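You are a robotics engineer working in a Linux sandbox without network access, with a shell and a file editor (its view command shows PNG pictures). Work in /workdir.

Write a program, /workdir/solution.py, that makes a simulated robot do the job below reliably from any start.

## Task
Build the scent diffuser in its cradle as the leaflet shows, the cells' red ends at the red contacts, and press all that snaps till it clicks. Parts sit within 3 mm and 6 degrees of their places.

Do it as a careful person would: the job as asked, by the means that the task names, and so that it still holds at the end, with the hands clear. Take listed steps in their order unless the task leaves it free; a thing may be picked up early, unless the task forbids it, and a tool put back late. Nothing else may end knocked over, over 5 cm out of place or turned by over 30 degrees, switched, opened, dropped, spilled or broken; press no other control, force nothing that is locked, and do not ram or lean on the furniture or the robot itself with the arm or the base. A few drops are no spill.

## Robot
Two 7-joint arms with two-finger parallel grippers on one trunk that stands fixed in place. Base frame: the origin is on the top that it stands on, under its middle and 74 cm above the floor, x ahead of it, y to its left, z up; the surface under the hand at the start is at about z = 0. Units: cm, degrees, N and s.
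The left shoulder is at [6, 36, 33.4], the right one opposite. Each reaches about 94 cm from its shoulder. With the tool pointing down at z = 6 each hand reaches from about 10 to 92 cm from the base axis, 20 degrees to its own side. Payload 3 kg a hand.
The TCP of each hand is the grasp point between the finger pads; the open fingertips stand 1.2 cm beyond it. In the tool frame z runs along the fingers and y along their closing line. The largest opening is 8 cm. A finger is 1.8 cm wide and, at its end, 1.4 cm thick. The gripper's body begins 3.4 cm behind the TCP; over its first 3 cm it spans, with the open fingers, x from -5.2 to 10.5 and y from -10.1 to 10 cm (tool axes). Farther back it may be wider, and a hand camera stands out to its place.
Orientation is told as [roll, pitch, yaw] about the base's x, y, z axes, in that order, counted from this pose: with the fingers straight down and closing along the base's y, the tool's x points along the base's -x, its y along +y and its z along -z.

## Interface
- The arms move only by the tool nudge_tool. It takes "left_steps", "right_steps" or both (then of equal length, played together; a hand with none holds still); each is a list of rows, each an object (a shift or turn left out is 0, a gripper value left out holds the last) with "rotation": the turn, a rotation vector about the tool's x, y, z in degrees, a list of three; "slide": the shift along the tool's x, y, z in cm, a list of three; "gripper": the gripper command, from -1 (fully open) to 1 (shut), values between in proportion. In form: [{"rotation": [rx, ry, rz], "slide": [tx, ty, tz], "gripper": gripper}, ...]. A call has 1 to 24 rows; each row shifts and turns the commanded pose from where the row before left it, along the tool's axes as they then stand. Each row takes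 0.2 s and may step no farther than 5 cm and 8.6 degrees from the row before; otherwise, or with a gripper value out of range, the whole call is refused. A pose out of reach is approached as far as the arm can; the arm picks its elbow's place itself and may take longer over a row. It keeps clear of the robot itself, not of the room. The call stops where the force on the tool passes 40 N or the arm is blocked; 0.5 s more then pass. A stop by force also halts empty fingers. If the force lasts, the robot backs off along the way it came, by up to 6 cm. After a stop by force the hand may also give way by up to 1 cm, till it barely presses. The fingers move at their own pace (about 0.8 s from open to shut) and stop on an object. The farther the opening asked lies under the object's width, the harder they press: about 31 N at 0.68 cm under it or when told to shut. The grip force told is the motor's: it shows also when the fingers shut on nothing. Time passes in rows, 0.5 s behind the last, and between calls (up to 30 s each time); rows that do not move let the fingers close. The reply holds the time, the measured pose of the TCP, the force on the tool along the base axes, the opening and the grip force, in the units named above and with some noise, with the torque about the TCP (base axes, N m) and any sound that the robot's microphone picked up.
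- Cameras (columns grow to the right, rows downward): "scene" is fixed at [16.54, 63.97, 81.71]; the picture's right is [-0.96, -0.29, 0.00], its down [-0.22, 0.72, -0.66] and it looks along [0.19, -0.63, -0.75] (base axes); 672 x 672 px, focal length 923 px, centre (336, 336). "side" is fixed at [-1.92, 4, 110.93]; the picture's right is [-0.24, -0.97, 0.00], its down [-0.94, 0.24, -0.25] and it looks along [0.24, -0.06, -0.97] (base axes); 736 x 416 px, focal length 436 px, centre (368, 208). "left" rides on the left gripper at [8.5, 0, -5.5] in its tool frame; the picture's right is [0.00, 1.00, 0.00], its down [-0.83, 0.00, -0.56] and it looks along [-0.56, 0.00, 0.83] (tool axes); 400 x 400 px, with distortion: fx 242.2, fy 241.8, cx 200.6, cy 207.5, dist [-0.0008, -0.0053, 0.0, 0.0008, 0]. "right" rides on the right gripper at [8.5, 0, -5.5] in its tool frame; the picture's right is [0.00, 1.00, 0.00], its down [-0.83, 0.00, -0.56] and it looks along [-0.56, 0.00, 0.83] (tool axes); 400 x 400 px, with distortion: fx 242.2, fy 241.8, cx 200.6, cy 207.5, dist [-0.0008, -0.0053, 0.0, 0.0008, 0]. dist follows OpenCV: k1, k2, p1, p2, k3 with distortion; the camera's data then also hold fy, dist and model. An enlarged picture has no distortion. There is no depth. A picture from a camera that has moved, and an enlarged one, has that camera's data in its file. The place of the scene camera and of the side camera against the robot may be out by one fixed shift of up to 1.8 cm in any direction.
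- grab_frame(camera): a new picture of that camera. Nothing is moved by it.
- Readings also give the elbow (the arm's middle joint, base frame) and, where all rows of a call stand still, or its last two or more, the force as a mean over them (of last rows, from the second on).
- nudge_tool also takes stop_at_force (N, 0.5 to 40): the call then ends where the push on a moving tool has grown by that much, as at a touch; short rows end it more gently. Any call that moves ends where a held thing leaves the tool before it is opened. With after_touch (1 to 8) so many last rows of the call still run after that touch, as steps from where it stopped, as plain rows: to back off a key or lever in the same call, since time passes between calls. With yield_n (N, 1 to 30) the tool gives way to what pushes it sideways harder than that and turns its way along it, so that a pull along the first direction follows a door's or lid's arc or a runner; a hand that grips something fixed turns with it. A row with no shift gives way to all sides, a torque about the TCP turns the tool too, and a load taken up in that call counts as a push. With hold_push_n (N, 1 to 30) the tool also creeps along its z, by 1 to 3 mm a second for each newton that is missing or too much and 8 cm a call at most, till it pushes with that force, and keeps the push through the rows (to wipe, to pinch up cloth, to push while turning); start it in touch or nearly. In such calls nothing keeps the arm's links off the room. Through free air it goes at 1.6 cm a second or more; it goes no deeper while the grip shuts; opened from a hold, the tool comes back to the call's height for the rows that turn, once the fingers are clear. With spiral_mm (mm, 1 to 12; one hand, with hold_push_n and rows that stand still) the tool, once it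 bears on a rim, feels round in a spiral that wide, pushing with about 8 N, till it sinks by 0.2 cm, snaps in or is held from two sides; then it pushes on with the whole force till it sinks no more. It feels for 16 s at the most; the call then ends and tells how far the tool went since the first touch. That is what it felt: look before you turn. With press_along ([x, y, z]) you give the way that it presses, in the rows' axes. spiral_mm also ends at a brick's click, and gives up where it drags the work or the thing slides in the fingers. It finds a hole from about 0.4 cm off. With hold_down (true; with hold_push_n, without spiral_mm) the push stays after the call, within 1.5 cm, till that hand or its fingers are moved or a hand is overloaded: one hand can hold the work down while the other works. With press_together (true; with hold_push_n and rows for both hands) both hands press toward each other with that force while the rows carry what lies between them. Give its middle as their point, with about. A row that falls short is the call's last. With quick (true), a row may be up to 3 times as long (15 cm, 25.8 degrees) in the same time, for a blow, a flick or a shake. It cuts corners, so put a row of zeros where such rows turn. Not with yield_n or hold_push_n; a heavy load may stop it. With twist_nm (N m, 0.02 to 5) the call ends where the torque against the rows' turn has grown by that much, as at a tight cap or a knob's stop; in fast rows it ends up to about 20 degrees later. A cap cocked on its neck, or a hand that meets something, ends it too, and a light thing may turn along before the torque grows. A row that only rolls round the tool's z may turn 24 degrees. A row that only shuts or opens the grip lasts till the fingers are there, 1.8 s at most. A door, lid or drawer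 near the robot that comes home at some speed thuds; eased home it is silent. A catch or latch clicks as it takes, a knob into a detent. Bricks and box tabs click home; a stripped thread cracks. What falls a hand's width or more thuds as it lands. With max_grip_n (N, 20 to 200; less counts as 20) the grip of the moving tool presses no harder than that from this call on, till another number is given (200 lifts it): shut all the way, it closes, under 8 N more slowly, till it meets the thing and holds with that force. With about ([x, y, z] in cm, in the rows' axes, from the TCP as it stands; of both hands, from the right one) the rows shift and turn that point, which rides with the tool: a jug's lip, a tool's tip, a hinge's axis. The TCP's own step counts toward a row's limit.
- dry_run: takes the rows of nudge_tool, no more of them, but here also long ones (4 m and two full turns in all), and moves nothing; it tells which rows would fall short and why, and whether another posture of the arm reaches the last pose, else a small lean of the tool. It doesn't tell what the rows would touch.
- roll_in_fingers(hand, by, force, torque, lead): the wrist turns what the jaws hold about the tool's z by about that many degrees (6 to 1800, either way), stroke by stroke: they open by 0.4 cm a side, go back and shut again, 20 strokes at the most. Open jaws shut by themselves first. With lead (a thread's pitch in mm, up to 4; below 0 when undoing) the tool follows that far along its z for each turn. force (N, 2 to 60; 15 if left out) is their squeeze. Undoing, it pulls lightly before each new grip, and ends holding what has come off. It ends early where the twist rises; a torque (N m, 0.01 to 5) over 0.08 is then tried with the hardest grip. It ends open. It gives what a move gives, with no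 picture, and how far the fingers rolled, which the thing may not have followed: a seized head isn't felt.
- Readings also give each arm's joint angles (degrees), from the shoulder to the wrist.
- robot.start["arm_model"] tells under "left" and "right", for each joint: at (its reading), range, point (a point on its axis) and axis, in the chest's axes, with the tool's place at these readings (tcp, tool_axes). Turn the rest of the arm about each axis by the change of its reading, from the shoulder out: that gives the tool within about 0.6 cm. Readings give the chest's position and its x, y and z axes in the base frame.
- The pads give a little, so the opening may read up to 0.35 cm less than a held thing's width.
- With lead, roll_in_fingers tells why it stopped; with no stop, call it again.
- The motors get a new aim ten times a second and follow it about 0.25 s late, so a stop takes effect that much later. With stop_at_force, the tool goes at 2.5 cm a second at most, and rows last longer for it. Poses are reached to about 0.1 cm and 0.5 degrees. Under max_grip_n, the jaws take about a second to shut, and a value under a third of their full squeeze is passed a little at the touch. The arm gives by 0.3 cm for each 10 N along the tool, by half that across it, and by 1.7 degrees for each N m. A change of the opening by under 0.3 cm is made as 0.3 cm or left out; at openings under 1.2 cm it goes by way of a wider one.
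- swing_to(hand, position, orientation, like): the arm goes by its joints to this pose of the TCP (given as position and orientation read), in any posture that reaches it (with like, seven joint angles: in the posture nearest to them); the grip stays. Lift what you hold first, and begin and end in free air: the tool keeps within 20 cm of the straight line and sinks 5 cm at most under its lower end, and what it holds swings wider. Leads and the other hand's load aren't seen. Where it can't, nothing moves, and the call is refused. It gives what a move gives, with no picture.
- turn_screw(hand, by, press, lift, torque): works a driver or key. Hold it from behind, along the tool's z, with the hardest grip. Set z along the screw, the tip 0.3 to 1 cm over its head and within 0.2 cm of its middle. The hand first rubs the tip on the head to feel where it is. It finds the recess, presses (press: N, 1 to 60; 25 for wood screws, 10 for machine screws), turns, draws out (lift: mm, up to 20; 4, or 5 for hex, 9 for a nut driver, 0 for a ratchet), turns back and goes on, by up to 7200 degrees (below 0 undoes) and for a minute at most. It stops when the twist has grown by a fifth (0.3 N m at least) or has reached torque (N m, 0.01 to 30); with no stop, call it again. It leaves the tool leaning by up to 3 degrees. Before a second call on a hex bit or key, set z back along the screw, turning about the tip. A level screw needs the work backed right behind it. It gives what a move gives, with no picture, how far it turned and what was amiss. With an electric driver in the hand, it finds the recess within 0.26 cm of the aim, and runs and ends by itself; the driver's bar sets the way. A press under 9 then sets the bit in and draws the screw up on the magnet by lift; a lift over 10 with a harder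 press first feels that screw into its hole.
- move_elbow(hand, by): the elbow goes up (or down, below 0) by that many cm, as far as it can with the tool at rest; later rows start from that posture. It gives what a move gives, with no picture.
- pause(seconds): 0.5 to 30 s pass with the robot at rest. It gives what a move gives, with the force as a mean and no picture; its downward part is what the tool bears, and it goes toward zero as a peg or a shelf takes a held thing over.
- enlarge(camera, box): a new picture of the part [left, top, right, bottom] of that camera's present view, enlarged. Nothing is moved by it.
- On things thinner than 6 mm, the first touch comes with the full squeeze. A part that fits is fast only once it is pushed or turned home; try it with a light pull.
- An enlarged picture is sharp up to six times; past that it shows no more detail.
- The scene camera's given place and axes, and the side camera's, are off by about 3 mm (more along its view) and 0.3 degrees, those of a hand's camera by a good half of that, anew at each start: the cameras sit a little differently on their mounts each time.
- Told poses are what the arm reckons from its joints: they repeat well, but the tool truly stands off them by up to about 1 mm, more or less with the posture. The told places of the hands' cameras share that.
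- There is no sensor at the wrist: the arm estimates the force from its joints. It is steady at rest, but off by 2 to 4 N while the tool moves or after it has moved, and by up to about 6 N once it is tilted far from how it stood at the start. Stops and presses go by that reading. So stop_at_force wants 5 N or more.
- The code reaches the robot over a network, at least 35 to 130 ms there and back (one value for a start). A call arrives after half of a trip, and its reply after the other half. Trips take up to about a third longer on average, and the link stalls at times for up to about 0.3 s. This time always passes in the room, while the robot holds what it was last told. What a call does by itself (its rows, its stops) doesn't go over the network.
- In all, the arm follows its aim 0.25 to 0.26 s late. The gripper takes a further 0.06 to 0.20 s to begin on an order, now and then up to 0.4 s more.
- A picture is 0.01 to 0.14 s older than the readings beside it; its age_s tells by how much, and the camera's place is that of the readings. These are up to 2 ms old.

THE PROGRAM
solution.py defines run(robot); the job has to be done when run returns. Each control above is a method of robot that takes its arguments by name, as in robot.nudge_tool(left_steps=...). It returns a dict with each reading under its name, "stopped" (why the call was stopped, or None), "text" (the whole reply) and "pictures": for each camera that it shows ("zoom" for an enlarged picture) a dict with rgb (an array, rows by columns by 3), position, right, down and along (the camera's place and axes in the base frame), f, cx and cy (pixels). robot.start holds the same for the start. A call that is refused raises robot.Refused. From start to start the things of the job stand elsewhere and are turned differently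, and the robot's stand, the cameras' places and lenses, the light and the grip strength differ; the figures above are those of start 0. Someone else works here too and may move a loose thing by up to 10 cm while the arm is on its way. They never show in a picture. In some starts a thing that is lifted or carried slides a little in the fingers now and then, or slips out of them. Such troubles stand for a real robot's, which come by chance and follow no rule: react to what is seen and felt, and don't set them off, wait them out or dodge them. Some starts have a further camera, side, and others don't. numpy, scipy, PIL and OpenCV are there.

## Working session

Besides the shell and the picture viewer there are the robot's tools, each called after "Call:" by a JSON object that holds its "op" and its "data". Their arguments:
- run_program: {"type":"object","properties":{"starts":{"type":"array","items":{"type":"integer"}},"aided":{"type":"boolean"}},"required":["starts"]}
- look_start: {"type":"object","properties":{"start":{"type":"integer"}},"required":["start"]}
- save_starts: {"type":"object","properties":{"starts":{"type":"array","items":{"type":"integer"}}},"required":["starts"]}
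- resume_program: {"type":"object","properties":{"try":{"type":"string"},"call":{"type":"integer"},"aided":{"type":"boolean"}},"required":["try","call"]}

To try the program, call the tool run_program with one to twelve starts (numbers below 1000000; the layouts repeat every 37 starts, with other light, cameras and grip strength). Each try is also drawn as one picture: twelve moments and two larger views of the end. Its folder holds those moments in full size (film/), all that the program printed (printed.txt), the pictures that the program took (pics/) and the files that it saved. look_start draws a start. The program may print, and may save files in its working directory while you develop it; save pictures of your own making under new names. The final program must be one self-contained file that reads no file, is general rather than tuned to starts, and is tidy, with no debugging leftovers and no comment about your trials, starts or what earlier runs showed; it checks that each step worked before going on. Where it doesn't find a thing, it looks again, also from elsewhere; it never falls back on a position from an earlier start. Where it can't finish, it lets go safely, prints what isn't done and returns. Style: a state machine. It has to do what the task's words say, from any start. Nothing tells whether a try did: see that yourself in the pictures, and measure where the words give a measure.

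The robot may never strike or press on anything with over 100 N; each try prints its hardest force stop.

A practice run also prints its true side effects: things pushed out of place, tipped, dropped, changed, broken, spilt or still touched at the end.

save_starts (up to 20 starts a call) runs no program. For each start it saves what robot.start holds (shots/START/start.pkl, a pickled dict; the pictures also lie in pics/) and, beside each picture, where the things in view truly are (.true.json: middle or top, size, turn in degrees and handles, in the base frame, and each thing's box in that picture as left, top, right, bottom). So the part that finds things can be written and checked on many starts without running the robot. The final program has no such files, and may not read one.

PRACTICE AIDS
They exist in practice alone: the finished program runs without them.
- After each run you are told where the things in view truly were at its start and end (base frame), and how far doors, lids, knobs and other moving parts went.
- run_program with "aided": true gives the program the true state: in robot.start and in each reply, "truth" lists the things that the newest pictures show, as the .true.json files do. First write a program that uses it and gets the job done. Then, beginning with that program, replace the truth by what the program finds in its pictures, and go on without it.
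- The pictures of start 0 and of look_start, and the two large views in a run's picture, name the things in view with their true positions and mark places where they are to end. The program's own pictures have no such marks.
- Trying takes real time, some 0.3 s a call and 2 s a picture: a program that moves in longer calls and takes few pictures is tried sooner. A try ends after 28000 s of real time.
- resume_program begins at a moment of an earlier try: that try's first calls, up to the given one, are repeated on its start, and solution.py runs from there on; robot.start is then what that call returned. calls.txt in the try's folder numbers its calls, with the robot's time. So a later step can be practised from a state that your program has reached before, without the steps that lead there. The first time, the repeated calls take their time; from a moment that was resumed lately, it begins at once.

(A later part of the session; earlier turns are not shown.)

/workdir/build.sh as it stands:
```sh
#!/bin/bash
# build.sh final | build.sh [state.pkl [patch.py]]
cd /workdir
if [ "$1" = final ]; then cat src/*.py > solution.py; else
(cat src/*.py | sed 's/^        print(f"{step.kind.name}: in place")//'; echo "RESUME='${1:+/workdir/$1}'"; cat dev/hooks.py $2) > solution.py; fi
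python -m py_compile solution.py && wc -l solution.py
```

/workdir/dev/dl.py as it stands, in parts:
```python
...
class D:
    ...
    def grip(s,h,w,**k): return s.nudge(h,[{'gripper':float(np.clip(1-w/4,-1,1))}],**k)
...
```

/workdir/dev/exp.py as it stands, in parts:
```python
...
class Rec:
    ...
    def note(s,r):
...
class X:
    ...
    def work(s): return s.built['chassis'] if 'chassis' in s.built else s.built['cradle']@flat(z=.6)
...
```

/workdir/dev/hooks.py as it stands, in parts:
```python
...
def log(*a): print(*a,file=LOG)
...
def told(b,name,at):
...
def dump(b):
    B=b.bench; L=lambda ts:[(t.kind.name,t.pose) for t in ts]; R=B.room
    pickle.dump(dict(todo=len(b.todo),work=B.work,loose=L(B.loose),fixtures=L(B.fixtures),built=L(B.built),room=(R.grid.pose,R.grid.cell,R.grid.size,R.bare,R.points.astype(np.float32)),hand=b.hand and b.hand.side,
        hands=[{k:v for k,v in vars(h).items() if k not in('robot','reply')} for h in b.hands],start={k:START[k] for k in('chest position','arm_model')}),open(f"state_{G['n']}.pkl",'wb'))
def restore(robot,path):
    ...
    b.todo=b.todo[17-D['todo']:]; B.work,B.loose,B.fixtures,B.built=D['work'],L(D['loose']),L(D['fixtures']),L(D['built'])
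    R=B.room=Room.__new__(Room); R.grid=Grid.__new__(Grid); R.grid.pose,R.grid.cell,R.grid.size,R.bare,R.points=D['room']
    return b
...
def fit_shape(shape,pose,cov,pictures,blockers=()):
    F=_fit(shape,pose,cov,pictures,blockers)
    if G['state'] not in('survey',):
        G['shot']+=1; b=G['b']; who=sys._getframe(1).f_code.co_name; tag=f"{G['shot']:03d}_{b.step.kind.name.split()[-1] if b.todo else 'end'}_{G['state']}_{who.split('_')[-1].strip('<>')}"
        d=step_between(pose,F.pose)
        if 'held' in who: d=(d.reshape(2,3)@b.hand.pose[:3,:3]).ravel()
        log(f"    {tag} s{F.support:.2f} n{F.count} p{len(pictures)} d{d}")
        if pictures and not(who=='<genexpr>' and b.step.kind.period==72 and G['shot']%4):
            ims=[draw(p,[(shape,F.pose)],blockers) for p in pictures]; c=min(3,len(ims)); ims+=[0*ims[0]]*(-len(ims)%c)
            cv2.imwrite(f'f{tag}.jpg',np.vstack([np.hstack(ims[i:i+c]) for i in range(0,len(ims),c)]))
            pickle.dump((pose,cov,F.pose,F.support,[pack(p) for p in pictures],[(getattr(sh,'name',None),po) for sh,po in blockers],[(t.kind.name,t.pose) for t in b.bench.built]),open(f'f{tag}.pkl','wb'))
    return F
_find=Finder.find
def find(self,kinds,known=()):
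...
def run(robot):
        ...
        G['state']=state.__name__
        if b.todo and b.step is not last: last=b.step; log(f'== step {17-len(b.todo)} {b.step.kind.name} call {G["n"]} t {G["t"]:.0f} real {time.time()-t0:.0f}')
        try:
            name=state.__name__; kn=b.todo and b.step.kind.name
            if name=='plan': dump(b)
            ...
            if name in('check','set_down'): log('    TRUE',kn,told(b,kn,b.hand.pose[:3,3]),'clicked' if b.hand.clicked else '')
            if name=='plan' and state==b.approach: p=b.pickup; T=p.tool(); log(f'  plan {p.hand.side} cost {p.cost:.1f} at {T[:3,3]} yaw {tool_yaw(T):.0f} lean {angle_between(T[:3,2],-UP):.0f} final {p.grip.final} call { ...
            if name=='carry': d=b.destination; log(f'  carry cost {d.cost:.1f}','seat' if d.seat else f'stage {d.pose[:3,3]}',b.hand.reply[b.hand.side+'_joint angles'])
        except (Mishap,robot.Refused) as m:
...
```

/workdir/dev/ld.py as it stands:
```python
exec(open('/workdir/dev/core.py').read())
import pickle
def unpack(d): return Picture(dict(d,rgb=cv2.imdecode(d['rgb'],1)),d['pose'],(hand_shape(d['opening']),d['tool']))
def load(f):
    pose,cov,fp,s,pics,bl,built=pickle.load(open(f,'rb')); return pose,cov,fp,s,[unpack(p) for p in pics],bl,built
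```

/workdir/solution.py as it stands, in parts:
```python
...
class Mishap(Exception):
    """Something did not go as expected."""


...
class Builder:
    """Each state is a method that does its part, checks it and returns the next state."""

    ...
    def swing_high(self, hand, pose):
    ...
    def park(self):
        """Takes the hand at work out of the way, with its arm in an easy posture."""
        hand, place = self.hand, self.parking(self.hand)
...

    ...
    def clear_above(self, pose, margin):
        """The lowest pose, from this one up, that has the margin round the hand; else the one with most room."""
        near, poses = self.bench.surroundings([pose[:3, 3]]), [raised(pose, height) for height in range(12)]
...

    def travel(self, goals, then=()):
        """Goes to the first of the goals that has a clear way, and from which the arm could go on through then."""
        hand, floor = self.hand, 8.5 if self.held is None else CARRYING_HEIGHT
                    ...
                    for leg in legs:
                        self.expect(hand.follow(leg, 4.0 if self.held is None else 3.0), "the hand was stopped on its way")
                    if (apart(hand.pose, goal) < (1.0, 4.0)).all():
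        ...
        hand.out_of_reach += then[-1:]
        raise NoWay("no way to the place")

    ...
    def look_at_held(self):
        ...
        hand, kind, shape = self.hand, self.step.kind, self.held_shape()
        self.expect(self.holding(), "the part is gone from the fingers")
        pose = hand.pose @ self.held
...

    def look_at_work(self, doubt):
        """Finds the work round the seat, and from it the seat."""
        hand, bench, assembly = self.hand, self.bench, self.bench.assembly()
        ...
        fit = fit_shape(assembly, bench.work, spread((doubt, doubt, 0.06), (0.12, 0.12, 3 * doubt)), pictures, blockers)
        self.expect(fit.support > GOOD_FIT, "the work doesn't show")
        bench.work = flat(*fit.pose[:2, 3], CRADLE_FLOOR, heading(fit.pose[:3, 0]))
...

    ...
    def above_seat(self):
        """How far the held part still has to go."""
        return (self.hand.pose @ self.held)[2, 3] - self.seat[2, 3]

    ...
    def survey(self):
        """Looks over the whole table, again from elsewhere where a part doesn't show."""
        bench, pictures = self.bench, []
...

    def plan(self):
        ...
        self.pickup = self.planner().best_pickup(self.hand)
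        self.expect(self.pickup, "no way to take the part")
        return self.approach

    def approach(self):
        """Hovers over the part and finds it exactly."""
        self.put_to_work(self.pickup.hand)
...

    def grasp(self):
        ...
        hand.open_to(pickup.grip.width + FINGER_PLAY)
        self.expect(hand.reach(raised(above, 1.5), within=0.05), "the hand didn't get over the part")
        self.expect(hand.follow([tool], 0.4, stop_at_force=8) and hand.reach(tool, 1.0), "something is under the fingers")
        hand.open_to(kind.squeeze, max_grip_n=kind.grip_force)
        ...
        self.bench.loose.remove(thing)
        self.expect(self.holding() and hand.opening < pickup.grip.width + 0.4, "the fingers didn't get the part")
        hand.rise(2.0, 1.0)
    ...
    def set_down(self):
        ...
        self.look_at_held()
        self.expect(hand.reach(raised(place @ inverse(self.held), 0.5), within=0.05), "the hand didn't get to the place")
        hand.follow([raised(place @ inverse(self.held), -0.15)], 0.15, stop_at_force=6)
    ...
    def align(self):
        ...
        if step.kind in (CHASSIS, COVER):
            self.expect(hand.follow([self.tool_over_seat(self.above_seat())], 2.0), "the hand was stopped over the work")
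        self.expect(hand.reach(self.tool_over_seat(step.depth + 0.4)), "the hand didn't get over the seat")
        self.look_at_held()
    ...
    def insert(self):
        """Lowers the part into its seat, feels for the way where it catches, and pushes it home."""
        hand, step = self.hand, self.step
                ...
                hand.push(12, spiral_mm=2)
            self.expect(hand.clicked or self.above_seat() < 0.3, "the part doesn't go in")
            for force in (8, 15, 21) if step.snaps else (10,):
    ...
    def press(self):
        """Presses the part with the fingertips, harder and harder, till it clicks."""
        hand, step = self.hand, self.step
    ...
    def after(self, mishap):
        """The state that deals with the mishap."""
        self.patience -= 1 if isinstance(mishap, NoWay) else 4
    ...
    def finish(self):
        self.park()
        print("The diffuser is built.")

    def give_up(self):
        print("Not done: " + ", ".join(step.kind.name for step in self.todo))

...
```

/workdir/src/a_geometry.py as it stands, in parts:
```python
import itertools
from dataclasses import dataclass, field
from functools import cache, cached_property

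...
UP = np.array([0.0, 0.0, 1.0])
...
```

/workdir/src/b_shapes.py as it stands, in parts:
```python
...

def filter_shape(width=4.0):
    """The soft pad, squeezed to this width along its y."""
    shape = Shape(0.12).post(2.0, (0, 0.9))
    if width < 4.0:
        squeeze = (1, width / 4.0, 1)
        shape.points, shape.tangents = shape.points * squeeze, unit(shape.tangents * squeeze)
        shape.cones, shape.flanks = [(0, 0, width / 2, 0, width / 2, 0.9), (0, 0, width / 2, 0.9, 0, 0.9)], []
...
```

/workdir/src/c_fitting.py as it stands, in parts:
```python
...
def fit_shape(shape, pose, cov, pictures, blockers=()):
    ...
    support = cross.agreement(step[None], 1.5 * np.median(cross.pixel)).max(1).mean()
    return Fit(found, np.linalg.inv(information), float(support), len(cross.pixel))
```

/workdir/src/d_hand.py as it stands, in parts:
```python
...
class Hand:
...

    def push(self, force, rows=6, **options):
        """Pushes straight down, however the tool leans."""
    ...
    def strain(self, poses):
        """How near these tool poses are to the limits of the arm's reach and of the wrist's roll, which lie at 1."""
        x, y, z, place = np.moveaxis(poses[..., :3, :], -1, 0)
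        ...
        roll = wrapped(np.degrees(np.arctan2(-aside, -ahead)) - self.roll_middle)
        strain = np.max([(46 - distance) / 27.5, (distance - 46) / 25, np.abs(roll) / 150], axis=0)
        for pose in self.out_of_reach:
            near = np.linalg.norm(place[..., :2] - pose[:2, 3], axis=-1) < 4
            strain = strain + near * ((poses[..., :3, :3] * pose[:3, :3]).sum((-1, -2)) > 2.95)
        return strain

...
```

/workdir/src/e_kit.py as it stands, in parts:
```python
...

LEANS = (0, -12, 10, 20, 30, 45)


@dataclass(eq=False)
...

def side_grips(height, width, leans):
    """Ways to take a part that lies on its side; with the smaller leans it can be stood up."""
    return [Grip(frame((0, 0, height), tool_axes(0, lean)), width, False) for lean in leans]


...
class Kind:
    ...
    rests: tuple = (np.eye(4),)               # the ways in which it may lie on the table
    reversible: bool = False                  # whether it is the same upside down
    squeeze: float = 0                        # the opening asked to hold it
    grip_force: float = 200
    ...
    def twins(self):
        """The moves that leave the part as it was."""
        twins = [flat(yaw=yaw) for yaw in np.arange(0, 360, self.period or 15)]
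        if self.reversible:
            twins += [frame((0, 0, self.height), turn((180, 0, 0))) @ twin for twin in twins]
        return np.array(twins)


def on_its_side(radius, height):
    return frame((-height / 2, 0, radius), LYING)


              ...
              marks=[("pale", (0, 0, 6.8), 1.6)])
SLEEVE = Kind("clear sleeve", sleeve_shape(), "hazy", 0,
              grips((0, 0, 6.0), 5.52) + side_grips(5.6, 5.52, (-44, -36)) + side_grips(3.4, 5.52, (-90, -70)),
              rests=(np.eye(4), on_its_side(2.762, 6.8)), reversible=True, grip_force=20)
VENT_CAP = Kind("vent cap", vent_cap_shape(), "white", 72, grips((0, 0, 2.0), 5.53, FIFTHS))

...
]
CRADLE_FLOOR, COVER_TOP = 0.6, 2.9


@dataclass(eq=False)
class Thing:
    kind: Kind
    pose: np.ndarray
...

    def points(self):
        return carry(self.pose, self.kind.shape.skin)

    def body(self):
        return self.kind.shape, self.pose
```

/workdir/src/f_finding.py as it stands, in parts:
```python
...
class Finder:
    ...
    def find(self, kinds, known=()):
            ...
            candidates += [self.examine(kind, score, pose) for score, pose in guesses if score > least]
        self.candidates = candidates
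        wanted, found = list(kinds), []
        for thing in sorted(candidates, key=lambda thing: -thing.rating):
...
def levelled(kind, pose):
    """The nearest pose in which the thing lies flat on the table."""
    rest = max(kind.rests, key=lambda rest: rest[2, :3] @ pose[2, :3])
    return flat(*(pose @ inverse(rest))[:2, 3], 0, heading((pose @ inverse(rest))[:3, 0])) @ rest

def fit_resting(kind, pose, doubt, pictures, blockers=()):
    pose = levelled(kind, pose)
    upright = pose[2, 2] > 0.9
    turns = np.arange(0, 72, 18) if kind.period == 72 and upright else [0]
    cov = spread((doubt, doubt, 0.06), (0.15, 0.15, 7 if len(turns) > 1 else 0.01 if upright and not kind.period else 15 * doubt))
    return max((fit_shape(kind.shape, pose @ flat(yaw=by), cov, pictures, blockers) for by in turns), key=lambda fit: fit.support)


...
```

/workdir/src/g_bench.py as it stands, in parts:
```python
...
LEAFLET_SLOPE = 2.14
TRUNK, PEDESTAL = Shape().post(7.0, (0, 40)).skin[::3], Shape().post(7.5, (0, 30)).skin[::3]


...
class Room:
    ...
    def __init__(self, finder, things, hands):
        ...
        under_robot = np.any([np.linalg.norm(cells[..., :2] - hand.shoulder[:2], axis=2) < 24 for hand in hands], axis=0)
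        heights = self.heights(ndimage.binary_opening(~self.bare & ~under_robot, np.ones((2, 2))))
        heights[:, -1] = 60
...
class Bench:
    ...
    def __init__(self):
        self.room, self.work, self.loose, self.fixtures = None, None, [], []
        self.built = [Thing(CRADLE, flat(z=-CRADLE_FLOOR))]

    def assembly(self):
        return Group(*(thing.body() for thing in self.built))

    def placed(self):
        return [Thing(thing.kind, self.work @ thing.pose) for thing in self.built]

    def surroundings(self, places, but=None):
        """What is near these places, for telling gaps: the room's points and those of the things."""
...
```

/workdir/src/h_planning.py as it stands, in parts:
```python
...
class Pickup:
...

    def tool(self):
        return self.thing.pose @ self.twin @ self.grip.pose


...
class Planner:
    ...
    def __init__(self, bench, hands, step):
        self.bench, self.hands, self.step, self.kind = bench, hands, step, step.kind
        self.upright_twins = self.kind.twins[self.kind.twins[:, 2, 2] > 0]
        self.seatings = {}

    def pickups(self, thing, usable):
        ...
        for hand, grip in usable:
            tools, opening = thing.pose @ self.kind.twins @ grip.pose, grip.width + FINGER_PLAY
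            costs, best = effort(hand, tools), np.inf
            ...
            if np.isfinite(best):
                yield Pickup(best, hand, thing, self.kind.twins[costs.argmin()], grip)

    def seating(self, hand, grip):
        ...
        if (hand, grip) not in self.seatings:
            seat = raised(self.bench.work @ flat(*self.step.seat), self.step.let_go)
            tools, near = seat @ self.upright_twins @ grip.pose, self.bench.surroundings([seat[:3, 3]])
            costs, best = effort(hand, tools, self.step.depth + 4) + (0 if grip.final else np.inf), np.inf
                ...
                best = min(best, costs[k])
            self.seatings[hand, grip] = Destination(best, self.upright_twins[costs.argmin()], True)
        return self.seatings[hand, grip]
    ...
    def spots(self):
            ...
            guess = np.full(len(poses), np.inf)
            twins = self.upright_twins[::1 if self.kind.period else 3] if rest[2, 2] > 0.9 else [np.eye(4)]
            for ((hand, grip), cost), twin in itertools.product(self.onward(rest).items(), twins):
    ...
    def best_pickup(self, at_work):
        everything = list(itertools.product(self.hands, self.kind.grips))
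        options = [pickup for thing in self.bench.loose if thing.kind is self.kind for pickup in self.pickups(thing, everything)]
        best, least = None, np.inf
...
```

```bash
cd /workdir && python - <<'E'
def sub(f,*pairs):
    s=open('src/'+f).read()
    for a,b in zip(pairs[::2],pairs[1::2]):
        assert s.count(a)==1,(f,a,s.count(a)); s=s.replace(a,b)
    open('src/'+f,'w').write(s)
sub('b_shapes.py','''def filter_shape(width=4.0):
    """The soft pad, squeezed to this width along its y."""
    shape = Shape(0.12).post(2.0, (0, 0.9))
    if width < 4.0:
        squeeze = (1, width / 4.0, 1)
''','''def filter_shape(width=3.94):
    """The soft pad, squeezed to this width along its y."""
    shape = Shape(0.12).lathe([(0, 0), (1.85, 0), (1.97, 0.12), (1.97, 0.78), (1.85, 0.9), (0, 0.9)], rims=(2, 3, 4))
    if width < 3.94:
        squeeze = (1, width / 3.94, 1)
''')
sub('d_hand.py','''        strain = np.max([(46 - distance) / 27.5, (distance - 46) / 25, np.abs(roll) / 150], axis=0)
        for pose in self.out_of_reach:
            near = np.linalg.norm(place[..., :2] - pose[:2, 3], axis=-1) < 4
            strain = strain + near * ((poses[..., :3, :3] * pose[:3, :3]).sum((-1, -2)) > 2.95)
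''','''        other_arm = np.hypot(away[..., 0], away[..., 1] + 2 * self.shoulder[1])
        strain = np.max([(46 - distance) / 27.5, (distance - 46) / 25, np.abs(roll) / 150, (46 - other_arm) / 24], axis=0)
        for pose in self.out_of_reach:
            near = np.linalg.norm(place - pose[:3, 3], axis=-1) < 2.5
            strain = strain + near * ((poses[..., :3, :3] * pose[:3, :3]).sum((-1, -2)) > 2.975)
''','''"""How near these tool poses are to the limits of the arm's reach and of the wrist's roll, which lie at 1."""''',
'''"""How near these tool poses are to the limits, at 1, that the reach, the wrist's roll and the other arm set."""''')
sub('e_kit.py','''def side_grips(height, width, leans):
    """Ways to take a part that lies on its side; with the smaller leans it can be stood up."""
    return [Grip(frame((0, 0, height), tool_axes(0, lean)), width, False) for lean in leans]
''','''def sleeve_side_grips():
    """Ways to take the sleeve from its side: near an end to stand it up or lay it down, in the middle to move it."""
    return [Grip(end @ frame((0, 0, height), tool_axes(0, lean)), 5.52, False)
            for end in (np.eye(4), END_OVER_END) for height, lean in [(5.6, -44), (5.6, -36), (3.4, -90), (3.4, -70)]]
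''','''LEANS = (0, -12, 10, 20, 30, 45)
''','''LEANS = (0, -12, 10, 20, 30, 45)
ON_ITS_SIDE, END_OVER_END = frame((-3.4, 0, 2.762), LYING), frame((0, 0, 6.8), turn((180, 0, 0)))   # of the sleeve
''','''    reversible: bool = False                  # whether it is the same upside down
''','','''        twins = [flat(yaw=yaw) for yaw in np.arange(0, 360, self.period or 15)]
        if self.reversible:
            twins += [frame((0, 0, self.height), turn((180, 0, 0))) @ twin for twin in twins]
        return np.array(twins)


def on_its_side(radius, height):
    return frame((-height / 2, 0, radius), LYING)
''','''        return np.array([flat(yaw=yaw) for yaw in np.arange(0, 360, self.period or 15)])
''','''SLEEVE = Kind("clear sleeve", sleeve_shape(), "hazy", 0,
              grips((0, 0, 6.0), 5.52) + side_grips(5.6, 5.52, (-44, -36)) + side_grips(3.4, 5.52, (-90, -70)),
              rests=(np.eye(4), on_its_side(2.762, 6.8)), reversible=True, grip_force=20)
''','''SLEEVE = Kind("clear sleeve", sleeve_shape(), "hazy", 0, grips((0, 0, 6.0), 5.52) + sleeve_side_grips(),
              rests=(np.eye(4), ON_ITS_SIDE), grip_force=20)
''','''CRADLE_FLOOR, COVER_TOP = 0.6, 2.9
''','''CRADLE_FLOOR, COVER_TOP = 0.6, 2.9

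# The sleeve's ends look alike, but the vent cap snaps into only one. So the cap is tried lightly on the standing sleeve.
TRIAL = Step(VENT_CAP, (0, 0, 6.1), 0.7)
CATCH_HEIGHT = 0.11   # how far above its seat a part rests on its catch
''','''    def points(self):
        return carry(self.pose, self.kind.shape.skin)
''','''    def points(self):
        return carry(self.pose, self.kind.shape.skin)

    def upright(self):
        return self.pose[2, 2] > 0.9
''')
sub('f_finding.py','''    rest = max(kind.rests, key=lambda rest: rest[2, :3] @ pose[2, :3])
''','''    rest = max((*kind.rests, END_OVER_END), key=lambda rest: rest[2, :3] @ pose[2, :3])
''','''    upright = pose[2, 2] > 0.9
    turns = np.arange(0, 72, 18) if kind.period == 72 and upright else [0]
    cov = spread((doubt, doubt, 0.06), (0.15, 0.15, 7 if len(turns) > 1 else 0.01 if upright and not kind.period else 15 * doubt))
    return max((fit_shape(kind.shape, pose @ flat(yaw=by), cov, pictures, blockers) for by in turns), key=lambda fit: fit.support)
''','''    spin, turns = 15 * doubt, [0]
    if kind.period == 72:
        spin, turns = 7, [0, 18, 36, -18]
    elif kind.period == 0 and abs(pose[2, 2]) > 0.9:
        spin = 0.01
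    cov = spread((doubt, doubt, 0.06), (0.15, 0.15, spin))
    return best_fit(fit_shape(kind.shape, pose @ flat(yaw=by), cov, pictures, blockers) for by in turns)
''','''        self.candidates = candidates
''','')
open('src/c_fitting.py','a').write('')
sub('c_fitting.py','''    return Fit(found, np.linalg.inv(information), float(support), len(cross.pixel))

''','''    return Fit(found, np.linalg.inv(information), float(support), len(cross.pixel))


def best_fit(fits, lead=0.0):
    """The best supported of the fits; a later one has to be better by the lead."""
    return reduce(lambda best, fit: fit if fit.support > best.support + lead else best, fits)

''')
sub('a_geometry.py','from functools import cache, cached_property','from functools import cache, cached_property, reduce','import itertools\n','import itertools\nfrom contextlib import suppress\n')
sub('g_bench.py','''TRUNK, PEDESTAL = Shape().post(7.0, (0, 40)).skin[::3], Shape().post(7.5, (0, 30)).skin[::3]
''','''TRUNK = Group((Shape().post(5.2, (0, 7)).box((-8, 7), both(2.8), (7, 10.7)), np.eye(4)),
              (Shape().lathe([(2, 0), (5, 36)]), frame((0, 0, 10), turn((0, -12, 0))))).skin[::2]
PEDESTAL = Shape().post(9.5, (0, 30)).skin[::4]   # an arm's foot, with the room that the robot keeps round it
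''','''        heights = self.heights(''','''        under_robot |= np.linalg.norm(cells[..., :2], axis=2) < 15
        heights = self.heights(''','''        self.built = [Thing(CRADLE, flat(z=-CRADLE_FLOOR))]
''','''        self.built = [Thing(CRADLE, flat(z=-CRADLE_FLOOR))]
        self.sleeve_trials = []   # for each end of the sleeve that was tried, how high the cap rested on it

    def all_of(self, kind):
        return [thing for thing in self.loose if thing.kind is kind]

    def seat(self, step):
        return (self.all_of(SLEEVE)[0].pose if step is TRIAL else self.work) @ flat(*step.seat)
''')
sub('h_planning.py','''        self.upright_twins = self.kind.twins[self.kind.twins[:, 2, 2] > 0]
''','''        self.twins = self.kind.twins
        if self.kind is SLEEVE and not bench.sleeve_trials:
            self.twins = np.vstack([self.twins, END_OVER_END @ self.twins])
''','thing.pose @ self.kind.twins @ grip.pose','thing.pose @ self.twins @ grip.pose','Pickup(best, hand, thing, self.kind.twins[costs.argmin()], grip)','Pickup(best, hand, thing, self.twins[costs.argmin()], grip)',
'raised(self.bench.work @ flat(*self.step.seat), self.step.let_go)','raised(self.bench.seat(self.step), self.step.let_go)','seat @ self.upright_twins @ grip.pose','seat @ self.kind.twins @ grip.pose',
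'Destination(best, self.upright_twins[costs.argmin()], True)','Destination(best, self.kind.twins[costs.argmin()], True)','twins = self.upright_twins[::1','twins = self.kind.twins[::1',
'[pickup for thing in self.bench.loose if thing.kind is self.kind for pickup in','[pickup for thing in self.bench.all_of(self.kind) for pickup in',
'''    def tool(self):
        return self.thing.pose @ self.twin @ self.grip.pose
''','''    def origin(self):
        return self.thing.pose @ self.twin

    def tool(self):
        return self.origin() @ self.grip.pose
''')
E
cat > src/i_machine.py <<'E'

# ----------------------------------------------------------------------------
# The job as a state machine
# ----------------------------------------------------------------------------

PARKING = (38, 65, 44)   # distance and outward bearing from the shoulder, height
SURVEYS = [              # rounds of views: distance from the shoulder, height, lean and outward bearings
    (38, 48, 16, (-50, -15, 20, 55)),
    (46, 38, 4, (-65, -35, -5, 25, 55)),
]
PATIENCE = 60            # for one step; a plan uses up 1 of it and a mishap 4
GOOD_FIT = 0.33          # the share of a shape's edges that has to show
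LONG_PARTS = (CHASSIS, COVER)


class Mishap(Exception):
    """Something did not go as expected."""


class NoWay(Mishap):
    """The arm can't get to this tool pose; nothing has changed on the table."""

    def __init__(self, pose):
        super().__init__("no way to the place")
        self.pose = pose


def expect(fact, otherwise):
    if not fact:
        raise Mishap(otherwise)


class Builder:
    """Each state is a method that does its part, checks it and returns the next state."""

    def __init__(self, robot):
        self.hands = [Hand(robot, side) for side in ("left", "right")]
        self.failures = (Mishap, robot.Refused)
        self.hand = None          # the hand at work
        self.bench = Bench()
        self.todo = list(LEAFLET)
        self.silent = []          # parts that sit in their seats, but were not heard to click
        self.step = LEAFLET[0]    # the next of the leaflet, or the trial of the sleeve
        self.patience = PATIENCE
        self.presses = 0
        self.pickup = None
        self.held = None          # the pose of the part in the tool frame
        self.destination = None
        self.seat = None          # where the last look showed the seat

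    def planner(self):
        return Planner(self.bench, self.hands, self.step)

    # Moving about

    @staticmethod
    def parking(hand):
        distance, bearing, height = PARKING
        return hand.pose_at(distance, bearing * hand.outward, height)

    def put_to_work(self, hand):
        if self.hand not in (None, hand):
            self.park()
        self.hand = hand

    def park(self):
        """Takes the hand at work out of the way, with its arm in an easy posture."""
        hand, place = self.hand, self.parking(self.hand)
        try:
            self.travel([place])
        except NoWay:
            hand.rise(place[2, 3] - 10 - hand.pose[2, 3], 3.0)
            hand.swing_high(place)
        hand.unwind(place)

    def boxes(self):
        boxes = hand_boxes(self.hand.opening)
        if self.held is None:
            return boxes
        load = carry(self.held, self.step.kind.shape.skin)
        return np.array([*boxes, (load.min(0), load.max(0))])

    def clear_above(self, pose, margin):
        """The lowest pose, from this one up, that has the margin round the hand; else the one with most room."""
        near, poses = self.bench.surroundings([pose[:3, 3]]), [raised(pose, height) for height in range(12)]
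        return max(poses, key=lambda pose: min(near.gap(self.boxes(), pose), margin))

    def travel(self, goals, then=()):
        """Goes to the first of the goals that has a clear way, and from which the arm could go on through then."""
        hand, floor = self.hand, 8.5 if self.held is None else CARRYING_HEIGHT
        hand.lift_elbow()
        for goal in goals:
            for legs in itertools.islice(ways(self.bench, hand, goal, self.boxes(), floor), 0, 30, 5):
                if hand.can_follow([hand.pose, *sum(legs, []), *then]):
                    for leg in legs:
                        expect(hand.follow(leg, 4.0 if self.held is None else 3.0), "the hand was stopped on its way")
                    if (apart(hand.pose, goal) < (1.0, 4.0)).all():
                        return
                    break
        raise NoWay([*goals, *then][-1])

    def travel_empty(self, goal, then=()):
        """Where the way is barred from here, it may be open from the parking place."""
        try:
            self.travel([goal], then)
        except NoWay:
            if apart(self.hand.pose, self.parking(self.hand))[0] < 3:
                raise
            self.park()
            self.travel([goal], then)

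    def let_go(self, opening):
        self.hand.open_to(opening)
        self.held = None
        self.hand.rise(4.0)
        self.hand.open_to(WIDE_OPEN)

    def tool_over_seat(self, height):
        return raised(self.seat @ inverse(self.held), height)

    def above_seat(self):
        """How far the held part still has to go."""
        return (self.hand.pose @ self.held)[2, 3] - self.seat[2, 3]

    # Looking

    def held_shape(self):
        return filter_shape(self.hand.opening) if self.step.kind is FILTER else self.step.kind.shape

    def blockers(self, tool):
        """What hides things from the camera of the hand at work, at this tool pose."""
        return [(hand_shape(self.hand.opening), tool)] + ([] if self.held is None else [(self.held_shape(), tool @ self.held)])

    def holding(self):
        return self.held is not None and self.hand.opening > (self.step.kind.squeeze or self.pickup.grip.width) - 0.6

    def look_at_held(self):
        """Finds the part in the fingers, also where it has slid; tells whether it shows."""
        expect(self.holding(), "the part is gone from the fingers")
        hand, shape, pose = self.hand, self.held_shape(), self.hand.pose @ self.held
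        pictures = hand.photograph(carry(pose, shape.skin), 1.0)
        spin = 1.5 if self.step.kind.period else 0.01
        firm = spread((0.1, 0.06, 0.04), (0.5, 0.7, spin), hand.pose[:3, :3])
        loose = spread((0.4, 0.06, 0.4), (0.7, 8, spin), hand.pose[:3, :3])
        fit = best_fit((fit_shape(shape, raised(pose, -sag), cov, pictures, [hand.body()])
                        for sag, cov in [(0, firm), (0, loose), (0.8, loose), (1.6, loose)]), lead=0.05)
        if fit.support > GOOD_FIT:
            self.held = inverse(hand.pose) @ fit.pose
        return fit.support > GOOD_FIT

    def holds_well(self):
        return self.look_at_held() and (apart(self.held @ self.pickup.grip.pose, np.eye(4)) < (0.6, 10)).all()

    def look_at(self, thing):
        """Finds a loose thing exactly."""
        hand, blockers = self.hand, self.blockers(self.hand.pose)
        props = props_under(thing, self.bench.fixtures)
        pictures = hand.photograph(np.vstack([other.points() for other in [thing, *props]]), 1.2)
        fitter = fit_propped if props else fit_resting
        fit = best_fit((fitter(thing.kind, thing.pose, doubt, pictures, blockers) for doubt in (0.25, 0.7)), lead=0.05)
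        for prop in props:
            prop.pose = fit_resting(prop.kind, prop.pose, 0.2, pictures, [*blockers, (thing.kind.shape, fit.pose)]).pose
        expect(fit.support > GOOD_FIT, f"the {thing.kind.name} is not where it was")
        thing.pose = fit.pose

    def look_at_work(self, doubt):
        """Finds the work round the seat, and from it the seat."""
        hand, bench, assembly = self.hand, self.bench, self.bench.assembly()
        size = np.abs(self.step.kind.shape.skin).max() + 3.5
        points = assembly.skin[np.linalg.norm(assembly.skin - self.step.seat, axis=1) < size]
        pictures = hand.photograph(carry(bench.work, points), 0.2 + 2 * doubt, 3 if size > 10 else 2)
        cov = spread((doubt, doubt, 0.06), (0.12, 0.12, 3 * doubt))
        fit = fit_shape(assembly, bench.work, cov, pictures, self.blockers(hand.pose))
        expect(fit.support > GOOD_FIT, "the work doesn't show")
        bench.work = flat(*fit.pose[:2, 3], CRADLE_FLOOR, heading(fit.pose[:3, 0]))
        self.seat = frame(carry(fit.pose, self.step.seat), bench.work[:3, :3]) @ self.destination.pose

    def looks_beside(self, over):
        """A long part hides its seat: poses to the side of it, those first that show the work well and lie near."""
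        def cost(tool):
            view = Picture(self.hand.lens, tool @ self.hand.mount, None)
            points = visible_edges(self.bench.assembly(), self.bench.work, view.eye, self.blockers(tool))[0]
            shown = view.shows(view.project(points)[0], 10).sum()
            return 100 / (1 + shown) + apart(tool, over)[0] / 15 + self.hand.strain(tool)

        return sorted((self.clear_above(over @ flat(0, side * by, -1), 1.0) for side in SIDES for by in (7.5, 10, 13)), key=cost)

    # The states: finding and fetching a part

    def prepare(self):
        for hand in self.hands:
            calibrated = hand.calibrate()
            hand.rise(38 - hand.pose[2, 3], 4.0)
            place = hand.round_shoulder(hand.pose)
            place[[0, 2]] = PARKING[0], PARKING[2]
            hand.follow([hand.pose_at(*place)])
            if not calibrated:
                hand.calibrate()
        self.hands[1].swing_high(self.parking(self.hands[1]))
        return self.survey

    def survey(self):
        """Looks over the whole table, again from elsewhere where a part doesn't show."""
        bench, pictures = self.bench, []
        if self.hand:
            self.park()
        self.hand = None
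        kinds = [step.kind for step in self.todo] + ([CRADLE, RACK] if bench.work is None else [])
        known = [] if bench.work is None else bench.placed() + bench.fixtures
        for distance, height, lean, bearings in SURVEYS:
            for hand in self.hands:
                for bearing in bearings:
                    hand.swing_high(hand.pose_at(distance, bearing * hand.outward, height, 0, 0, lean, 0))
                    pictures += hand.quarters()
                hand.swing_high(self.parking(hand))
            finder = Finder(pictures, Grid(flat(-10, -105), (95, 195), 0.25))
            found = finder.find(kinds, known)
            if len(found) == len(kinds):
                break
        bench.note(found, Room(finder, known + found, self.hands))
        expect(bench.work is not None, "the cradle doesn't show")
        return self.plan

    def plan(self):
        if not self.todo:
            return self.finish
        bench, kind = self.bench, self.todo[0].kind
        self.patience -= 1
        expect(self.patience >= 0, "this step has taken too many tries")
        self.step = TRIAL if kind is SLEEVE and bench.sleeve_needs_trial() else self.todo[0]
        if self.seat is not None and len(bench.all_of(kind)) < sum(step.kind is kind for step in self.todo):
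            return self.look_for
        expect(bench.all_of(self.step.kind), f"the {self.step.kind.name} doesn't show")
        self.pickup = self.planner().best_pickup(self.hand)
        expect(self.pickup, "no way to take the part")
        self.seat = None
        return self.approach

    def approach(self):
        """Hovers over the part and finds it exactly."""
        self.put_to_work(self.pickup.hand)
        thing, planned = self.pickup.thing, self.pickup.tool()
        hover = raised(planned, thing.points()[:, 2].max() + FINGERTIP + 3 - planned[2, 3])
        self.travel_empty(self.clear_above(hover, 0.8), [planned])
        self.look_at(thing)
        self.pickup.twin = min(self.pickup.twin @ thing.kind.twins, key=lambda twin: apart(
            planned, thing.pose @ twin @ self.pickup.grip.pose)[1])
        return self.grasp if (apart(planned, self.pickup.tool()) < (0.7, 8.0)).all() else self.plan

    def grasp(self):
        hand, pickup, kind = self.hand, self.pickup, self.step.kind
        thing, tool = pickup.thing, pickup.tool()
        above = raised(tool, thing.points()[:, 2].max() + 2.0 - lowest_corners(hand_boxes(0), tool).min())
        hand.open_to(pickup.grip.width + FINGER_PLAY)
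        expect(hand.reach(above, within=0.05), "the hand didn't get over the part")
        expect(hand.follow([tool], 0.4, stop_at_force=8) and hand.reach(tool, 1.0), "something is under the fingers")
        hand.open_to(kind.squeeze, max_grip_n=kind.grip_force)
        hand.rest()
        self.held = inverse(hand.pose) @ pickup.origin()
        self.bench.loose.remove(thing)
        if not (self.holding() and hand.opening < pickup.grip.width + 0.4):
            self.let_go(max(hand.opening, pickup.grip.width) + FINGER_PLAY)
            raise Mishap("the fingers didn't get the part")
        hand.clicked = False
        hand.rise(2.0, 1.0)
        return self.carry

    def spare_place(self):
        staging = self.planner().staging(self.hand, self.pickup.grip, self.hand.pose[:3, 3])
        return cheapest([staging], Destination(0, self.pickup.origin()))

    def carry(self):
        """Takes the part over its seat; where this grip won't do for that, to a place on the table."""
        hand, step = self.hand, self.step
        self.destination = Destination()
        if self.holds_well():
            self.destination = self.planner().destination(hand, self.pickup.grip, hand.pose[:3, 3])
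        if not np.isfinite(self.destination.cost):
            self.destination = self.spare_place()
        if not self.destination.seat:
            return self.set_down
        self.seat = self.bench.seat(step) @ self.destination.pose
        over = self.tool_over_seat(step.depth + 2.0)
        self.travel(self.looks_beside(over) if step.kind in LONG_PARTS else [over], [over, self.tool_over_seat(step.let_go)])
        return self.try_on if step is TRIAL else self.align

    def set_down(self):
        """Stands the part on the table, to take it anew."""
        hand, place = self.hand, self.destination.pose
        self.travel([raised(place @ inverse(self.held), 2.5)], [place @ inverse(self.held)])
        seen = self.look_at_held()
        if seen:
            expect(hand.reach(raised(place @ inverse(self.held), 0.5), within=0.05), "the hand didn't get to the place")
        hand.follow([raised(place @ inverse(self.held), -0.15)], 0.15, stop_at_force=6)
        self.bench.loose.append(Thing(self.step.kind, place))
        self.let_go(self.pickup.grip.width + 2)
        self.seat = None
        return self.plan if seen else self.survey

    # The states: putting it in

    def resting_height(self, aside):
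        """How high over its seat the held cap stays under a light push, this far to the side of it."""
        hand = self.hand
        over, down = (self.tool_over_seat(height) @ flat(y=aside) for height in (self.step.depth + 0.3, -0.3))
        expect(hand.reach(over), "the hand didn't get over the sleeve")
        hand.follow([down], 0.05, stop_at_force=5)
        hand.push(4)
        height = self.above_seat()
        hand.rise(self.step.depth + 0.3 - height, 0.5)
        return height

    def try_on(self):
        """Feels whether the cap meets a catch in the sleeve's upper end; the rim serves as the gauge."""
        bench, sleeve = self.bench, self.bench.all_of(SLEEVE)[0]
        expect(self.holds_well(), "the part has slid in the fingers")
        self.look_at(sleeve)
        self.seat = frame(carry(sleeve.pose, TRIAL.seat), self.seat[:3, :3])
        rim = self.resting_height(0.6)
        height = self.resting_height(0) - rim + TRIAL.depth
        expect(abs(height) < 0.3, "the cap doesn't go into the sleeve")
        bench.note_trial(height)
        self.hand.rise(2.0)
        self.destination = Destination(0, self.pickup.origin())
        return self.set_down

    def align(self):
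        hand, step = self.hand, self.step
        expect(self.holds_well(), "the part has slid in the fingers")
        self.look_at_work(0.25 if step.kind is CHASSIS else 0.12)
        if step.kind in LONG_PARTS:
            expect(hand.follow([self.tool_over_seat(self.above_seat())], 2.0), "the hand was stopped over the work")
        expect(hand.reach(self.tool_over_seat(step.depth + 0.4)), "the hand didn't get over the seat")
        expect(self.holds_well(), "the part has slid in the fingers")
        if step.kind not in LONG_PARTS:
            self.look_at_work(0.05)
        expect(hand.reach(self.tool_over_seat(step.depth + 0.25)), "the hand didn't get over the seat")
        return self.insert

    def insert(self):
        """Lowers the part into its seat, feels for the way where it catches, and pushes it home."""
        hand, step = self.hand, self.step
        if step.kind is FILTER or step.let_go:
            hand.follow([self.tool_over_seat(step.let_go)], 0.15, stop_at_force=8)
        else:
            hand.follow([self.tool_over_seat(-0.15)], 0.15, stop_at_force=8)
            expect(hand.clicked or self.holding(), "the part is gone from the fingers")
            if not hand.clicked and self.above_seat() > 0.3:
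                hand.push(8)
            if not hand.clicked and self.above_seat() > 0.3:
                hand.push(12, spiral_mm=2)
            expect(hand.clicked or self.above_seat() < 0.3, "the part doesn't go in")
            for force in (8, 15, 21) if step.snaps else (10,):
                if not hand.clicked:
                    hand.push(force)
        self.let_go(self.pickup.grip.width + FINGER_PLAY)
        return self.press if step.snaps and not hand.clicked else self.check

    def press(self):
        """Presses the part with the fingertips, harder and harder, till it clicks."""
        hand, step = self.hand, self.step
        top = step.kind.height if step.kind is not COVER else COVER_TOP
        tip = np.array([0.78 * np.clip(-10 * hand.pose[2, 0], -1, 1), 0, FINGERTIP])
        touch = frame(self.seat[:3, 3] + (top + step.let_go / 2) * UP, hand.pose[:3, :3]) @ frame(-tip)
        self.presses += 1
        hand.open_to(step.straddle)
        expect(hand.reach(raised(touch, 2.0)), "the hand didn't get over the part")
        hand.follow([touch], 0.3, stop_at_force=8)
        for force in (10, 18, 24, 30) if step.snaps else (10,):
            if not hand.clicked:
                hand.push(force)
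        self.let_go(step.straddle)
        return self.check

    def look_for(self):
        """A part that was lost over the work and is nowhere on the table may have fallen into its seat."""
        self.put_to_work(self.pickup.hand)
        self.travel_empty(raised(self.seat @ self.pickup.grip.pose, self.step.depth + 4))
        return self.check

    def check(self):
        """Looks whether the part sits in its seat, and has it pressed again where it isn't home."""
        hand, step, bench = self.hand, self.step, self.bench
        pictures = hand.photograph(carry(self.seat, step.kind.shape.skin), 0.6)
        spin = 1.5 if step.kind.period else 0.01
        fit = best_fit((fit_shape(step.kind.shape, raised(self.seat, proud), spread((0.08, 0.08, 0.2), (tilt, tilt, spin)),
                                  pictures, [hand.body(), (bench.assembly(), bench.work)])
                        for proud, tilt in [(0, 1.5), (0.5, 5)]), lead=0.08)
        expect(fit.support > GOOD_FIT, "the part is not on its seat")
        seated = fit.pose[2, 3] - self.seat[2, 3] < 0.35 and angle_between(fit.pose[:3, 2], UP) < 6
        if not hand.clicked and (step.snaps or not seated) and self.presses < 2:
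            return self.press
        expect(hand.clicked or seated, "the part doesn't sit right")
        if step.snaps and not hand.clicked:
            self.silent.append(step.kind.name)
        bench.built.append(Thing(step.kind, flat(*step.seat) @ self.destination.pose))
        self.todo.pop(0)
        self.patience, self.presses, self.seat = PATIENCE, 0, None
        for hand in self.hands:
            hand.out_of_reach.clear()
        return self.plan

    # The states: mishaps and the end

    def after(self, mishap):
        """The state that deals with the mishap."""
        self.patience -= 1 if isinstance(mishap, NoWay) else 4
        if self.patience < 0:
            return self.give_up
        if isinstance(mishap, NoWay):
            self.hand.out_of_reach.append(mishap.pose)
            return self.plan if self.held is None else self.carry
        return self.survey if self.hand is None else self.recover

    def recover(self):
        hand = self.hand
        hand.rest()
        if self.holding():
            hand.follow([self.clear_above(hand.pose, 1.5)], 1.0)
            return self.carry
        self.let_go(max(hand.opening, self.pickup.grip.width) + FINGER_PLAY)
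        return self.survey

    def give_up(self):
        """Puts down what the hand holds: on a free place, else straight below."""
        with suppress(*self.failures):
            if self.holding():
                self.destination = self.spare_place()
                self.set_down()
        with suppress(*self.failures):
            if self.held is not None:
                self.hand.follow([raised(self.hand.pose, -(self.hand.pose @ self.held)[2, 3])], 0.3, stop_at_force=6)
                self.let_go(self.pickup.grip.width + FINGER_PLAY)
        return self.finish

    def finish(self):
        with suppress(*self.failures):
            if self.hand:
                self.park()
        if self.silent:
            print("Pressed hard, but not heard to click: " + ", ".join(self.silent))
        print("Not done: " + ", ".join(step.kind.name for step in self.todo) if self.todo else "The diffuser is built.")


def run(robot):
    builder = Builder(robot)
    state = builder.prepare
    while state:
        try:
            state = state()
        except builder.failures as mishap:
            print(f"{builder.step.kind.name}, {state.__name__}: {mishap}")
            state = builder.after(mishap)
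E
python - <<'E'
def sub(f,*pairs):
    s=open(f).read()
    for a,b in zip(pairs[::2],pairs[1::2]):
        assert s.count(a)==1,(f,a,s.count(a)); s=s.replace(a,b)
    open(f,'w').write(s)
sub('/workdir/src/d_hand.py','''    def push(self, force''','''    def swing_high(self, pose):
        """A move well above everything on the table."""
        return self.follow(self.arc(self.round_shoulder(self.pose), self.round_shoulder(pose)), 4.8)

    def push(self, force''')
sub('/workdir/src/g_bench.py','''    def all_of(self, kind):
''','''    def note(self, found, room):
        """Takes in what a survey has found."""
        self.room, self.sleeve_trials = room, []
        self.loose = [thing for thing in found if thing.kind not in (CRADLE, RACK)]
        self.fixtures = [thing for thing in found if thing.kind is RACK] or self.fixtures
        for thing in found:
            if thing.kind is CRADLE:
                self.work = flat(*thing.pose[:2, 3], CRADLE_FLOOR, wrapped(heading(thing.pose[:3, 0]) + 90, 180) - 90)

    def sleeve_needs_trial(self):
        trials = self.sleeve_trials
        settled = len(trials) > 1 or any(height > CATCH_HEIGHT / 2 for height in trials)
        return not settled and any(thing.upright() for thing in self.all_of(SLEEVE))

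    def note_trial(self, height):
        """The sleeve stands on its head if the cap sank past where the catch would be, or deeper than at the other end."""
        if height < (self.sleeve_trials or [CATCH_HEIGHT / 2])[0]:
            sleeve = self.all_of(SLEEVE)[0]
            sleeve.pose = sleeve.pose @ END_OVER_END
        self.sleeve_trials.append(height)

    def all_of(self, kind):
''')
sub('/workdir/dev/hooks.py',"""    if G['state'] not in('survey',):
        G['shot']+=1; b=G['b']; who=sys._getframe(1).f_code.co_name; tag=""","""    F.args=(shape,pose,cov,pictures,blockers)
    fr=sys._getframe(1)
    if fr.f_code.co_name!='<genexpr>' and fr.f_code.co_name!='fit_propped': report(F,fr.f_code.co_name)
    return F
_best=best_fit
def best_fit(fits,lead=0.0):
    fits=list(fits); F=_best(fits,lead); who=sys._getframe(1).f_code.co_name
    if who!='fit_resting': report(F,who,f" #{[f is F for f in fits].index(True)} of {np.array([f.support for f in fits])}" if F is not fits[0] or F.support<.45 else '')
    return F
def report(F,who,more=''):
    shape,pose,cov,pictures,blockers=F.args
    if G['state'] not in('survey',):
        G['shot']+=1; b=G['b']; tag=""","""p{len(pictures)} d{d}")
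        if pictures and not(who=='<genexpr>' and b.step.kind.period==72 and G['shot']%4):""","""p{len(pictures)} d{d}{more}")
        if pictures:""","""open(f'f{tag}.pkl','wb'))
    return F
""","""open(f'f{tag}.pkl','wb'))
""","""if b.todo and b.step is not last: last=b.step; log(f'== step {17-len(b.todo)} {b.step.kind.name} call""","""if b.todo and b.todo[0] is not last: last=b.todo[0]; log(f'== step {17-len(b.todo)} {last.kind.name} call""",
"kn=b.todo and b.step.kind.name","kn=b.step.kind.name","log(f'  plan {p.hand.side} cost","log(f'  plan {b.step.kind.name.split()[-1]} {p.hand.side} cost",
"dict(todo=len(b.todo),","dict(todo=len(b.todo),trials=B.sleeve_trials,","    R=B.room=Room.__new__","    B.sleeve_trials=D.get('trials',[]); R=B.room=Room.__new__",
"            if name=='carry':","            if name=='try_on': log('    TRIAL',np.round(b.bench.sleeve_trials,3).tolist(),told(b,'clear sleeve',b.hand.pose[:3,3]))\n            if name=='carry':")
E
sed -i "s#(cat src/\*.py | sed 's/^        print(f\"{step.kind.name}: in place\")//';#(cat src/*.py;#" build.sh; ./build.sh
cat > tmp/ff.py <<'E'
exec(open('/workdir/dev/ld.py').read())
o=[]
for f in sorted(glob.glob('runs/02[56]*/f*_pad_grasp*.pkl'))[::2]:
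    d=load(f); w=2*abs(d[4][0].hand[0].boxes[0][:,1]).min(); F=fit_shape(filter_shape(w),d[0],d[1],d[4],[d[4][0].hand]); print(round(d[3],2),round(F.support,2),step_between(d[0],F.pose))
E
python tmp/ff.py; cd dev; python -c "
from tr import *; print(STARTS)"; ls ../tmp/found_*; cat sv.py t_find2.py
```

```text
2013 solution.py
0.62 0.32 [-0.042  0.104  0.086 -1.018  0.527  0.007]
0.62 0.48 [-0.17   0.044  0.064 -0.612 -0.051 -0.002]
0.61 0.5 [ 0.212  0.021  0.332 -0.169  0.724  0.004]
0.63 0.5 [ 0.158 -0.036  0.049 -0.076 -0.24  -0.   ]
0.61 0.43 [0.313 0.147 0.271 0.201 0.348 0.001]
0.54 0.46 [-0.083 -0.106  0.048  0.379 -0.356 -0.001]
[39, 40, 41, 42, 43, 44, 45, 46, 47, 49, 52, 57, 58, 60, 65, 66]
../tmp/found_40.pkl
../tmp/found_45.pkl
../tmp/found_47.pkl
../tmp/found_49.pkl
../tmp/found_52.pkl
../tmp/found_57.pkl
../tmp/found_58.pkl
../tmp/found_60.pkl
../tmp/found_65.pkl
../tmp/found_66.pkl
import sys,pickle,glob; sys.path[:0]=['/workdir/dev','/workdir/tmp']
from core import *
from mont import mont
def survey(s):
    f=sorted(glob.glob(f'/workdir/runs/*_start{s}/survey.pkl'))[-1]; V=pickle.load(open(f,'rb')); out=[]
    for v in V:
        ps=[]
        for z in v:
            p=Picture({**z,'rgb':cv2.imdecode(z['rgb'],1)},z['pose'],(hand_shape(8),z['tool'])); p.tool=z['tool']; p.side=z['side']; p.hand=(hand_shape(8),z['tool']); ps.append(p)
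        out.append(ps)
    return out
def whole(v): return np.vstack([np.hstack([v[0].rgb,v[1].rgb]),np.hstack([v[2].rgb,v[3].rgb])])[::-1,::-1,::-1]
if __name__=='__main__':
    mont([whole(v) for s in sys.argv[1:] for v in survey(int(s))],5,380)
from t_find import *
from multiprocessing import Pool
cv2.setNumThreads(1)
with Pool(2) as P: R=P.map(test,[int(a) for a in sys.argv[1:]] or STARTS)
rows=[r.split('\n') for r in R]
print([r[0] for r in rows])
import re
for i in range(1,len(rows[0])):
    print(rows[0][i][:10],end=' ')
    for r in rows:
        a,b=r[i].split('others'); own=re.findall(r'\[(\d\.\d\d)',a); oth=max(b.split() or ['0.00'])
        e=max(map(float,re.findall(r' e(\d+\.\d\d)',a) or [0])); an=max(map(abs,map(float,re.findall(r' a(-?\d+)',a) or [0])))
        print(f"{min(own or ['----'])[1:]}/{oth[1:]}{'!%.1f'%e if e>.4 else ''}{'@%d'%an if an>4 else ''}".ljust(12),end='')
    print()
```

```bash
cd /workdir && cat > tmp/ff.py <<'E'
exec(open('/workdir/dev/ld.py').read())
fs=sorted(glob.glob('runs/02[56]*/f*_pad_grasp*.pkl'))[::2]; D=[load(f) for f in fs]; R=[]
def mk(w,rx,dy,c,h):
    s=Shape(.12).lathe([(0,0),(rx-c,0),(rx,c),(rx,h-c),(rx-c,h),(0,h)],rims=(2,3,4)); q=(1,(w+dy)/2/rx,1); s.points,s.tangents=s.points*q,unit(s.tangents*q)
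    s.cones,s.flanks=[(0,0,w/2,0,w/2,h),(0,0,w/2,h,0,h)],[]; return s
for P in itertools.product((1.97,2.04,2.1),(0,.15),(.01,.12),(.9,1.0)):
    F=[fit_shape(mk(2*abs(d[4][0].hand[0].boxes[0][:,1]).min(),*P),d[0],d[1],d[4],[d[4][0].hand]) for d in D]
    R.append((round(np.mean([f.support for f in F]),3),round(min(f.support for f in F),2),*P,np.mean([step_between(d[0],f.pose)[2] for d,f in zip(D,F)]).round(2)))
for x in sorted(R)[::-1][:6]: print(*x)
d=D[0]; cv2.imwrite('tmp/m.png',np.hstack([np.clip(p.rgb[::-1,::-1,::-1]*1.8,0,255).astype(np.uint8) for p in d[4]]))
E
python tmp/ff.py
```

```text
0.592 0.44 2.04 0 0.01 0.9 -0.11
0.59 0.54 1.97 0 0.01 0.9 -0.11
0.582 0.44 2.1 0 0.01 0.9 -0.11
0.57 0.54 2.04 0.15 0.12 0.9 -0.06
0.56 0.38 2.04 0.15 0.01 1.0 -0.46
0.558 0.45 1.97 0 0.01 1.0 -0.21
```

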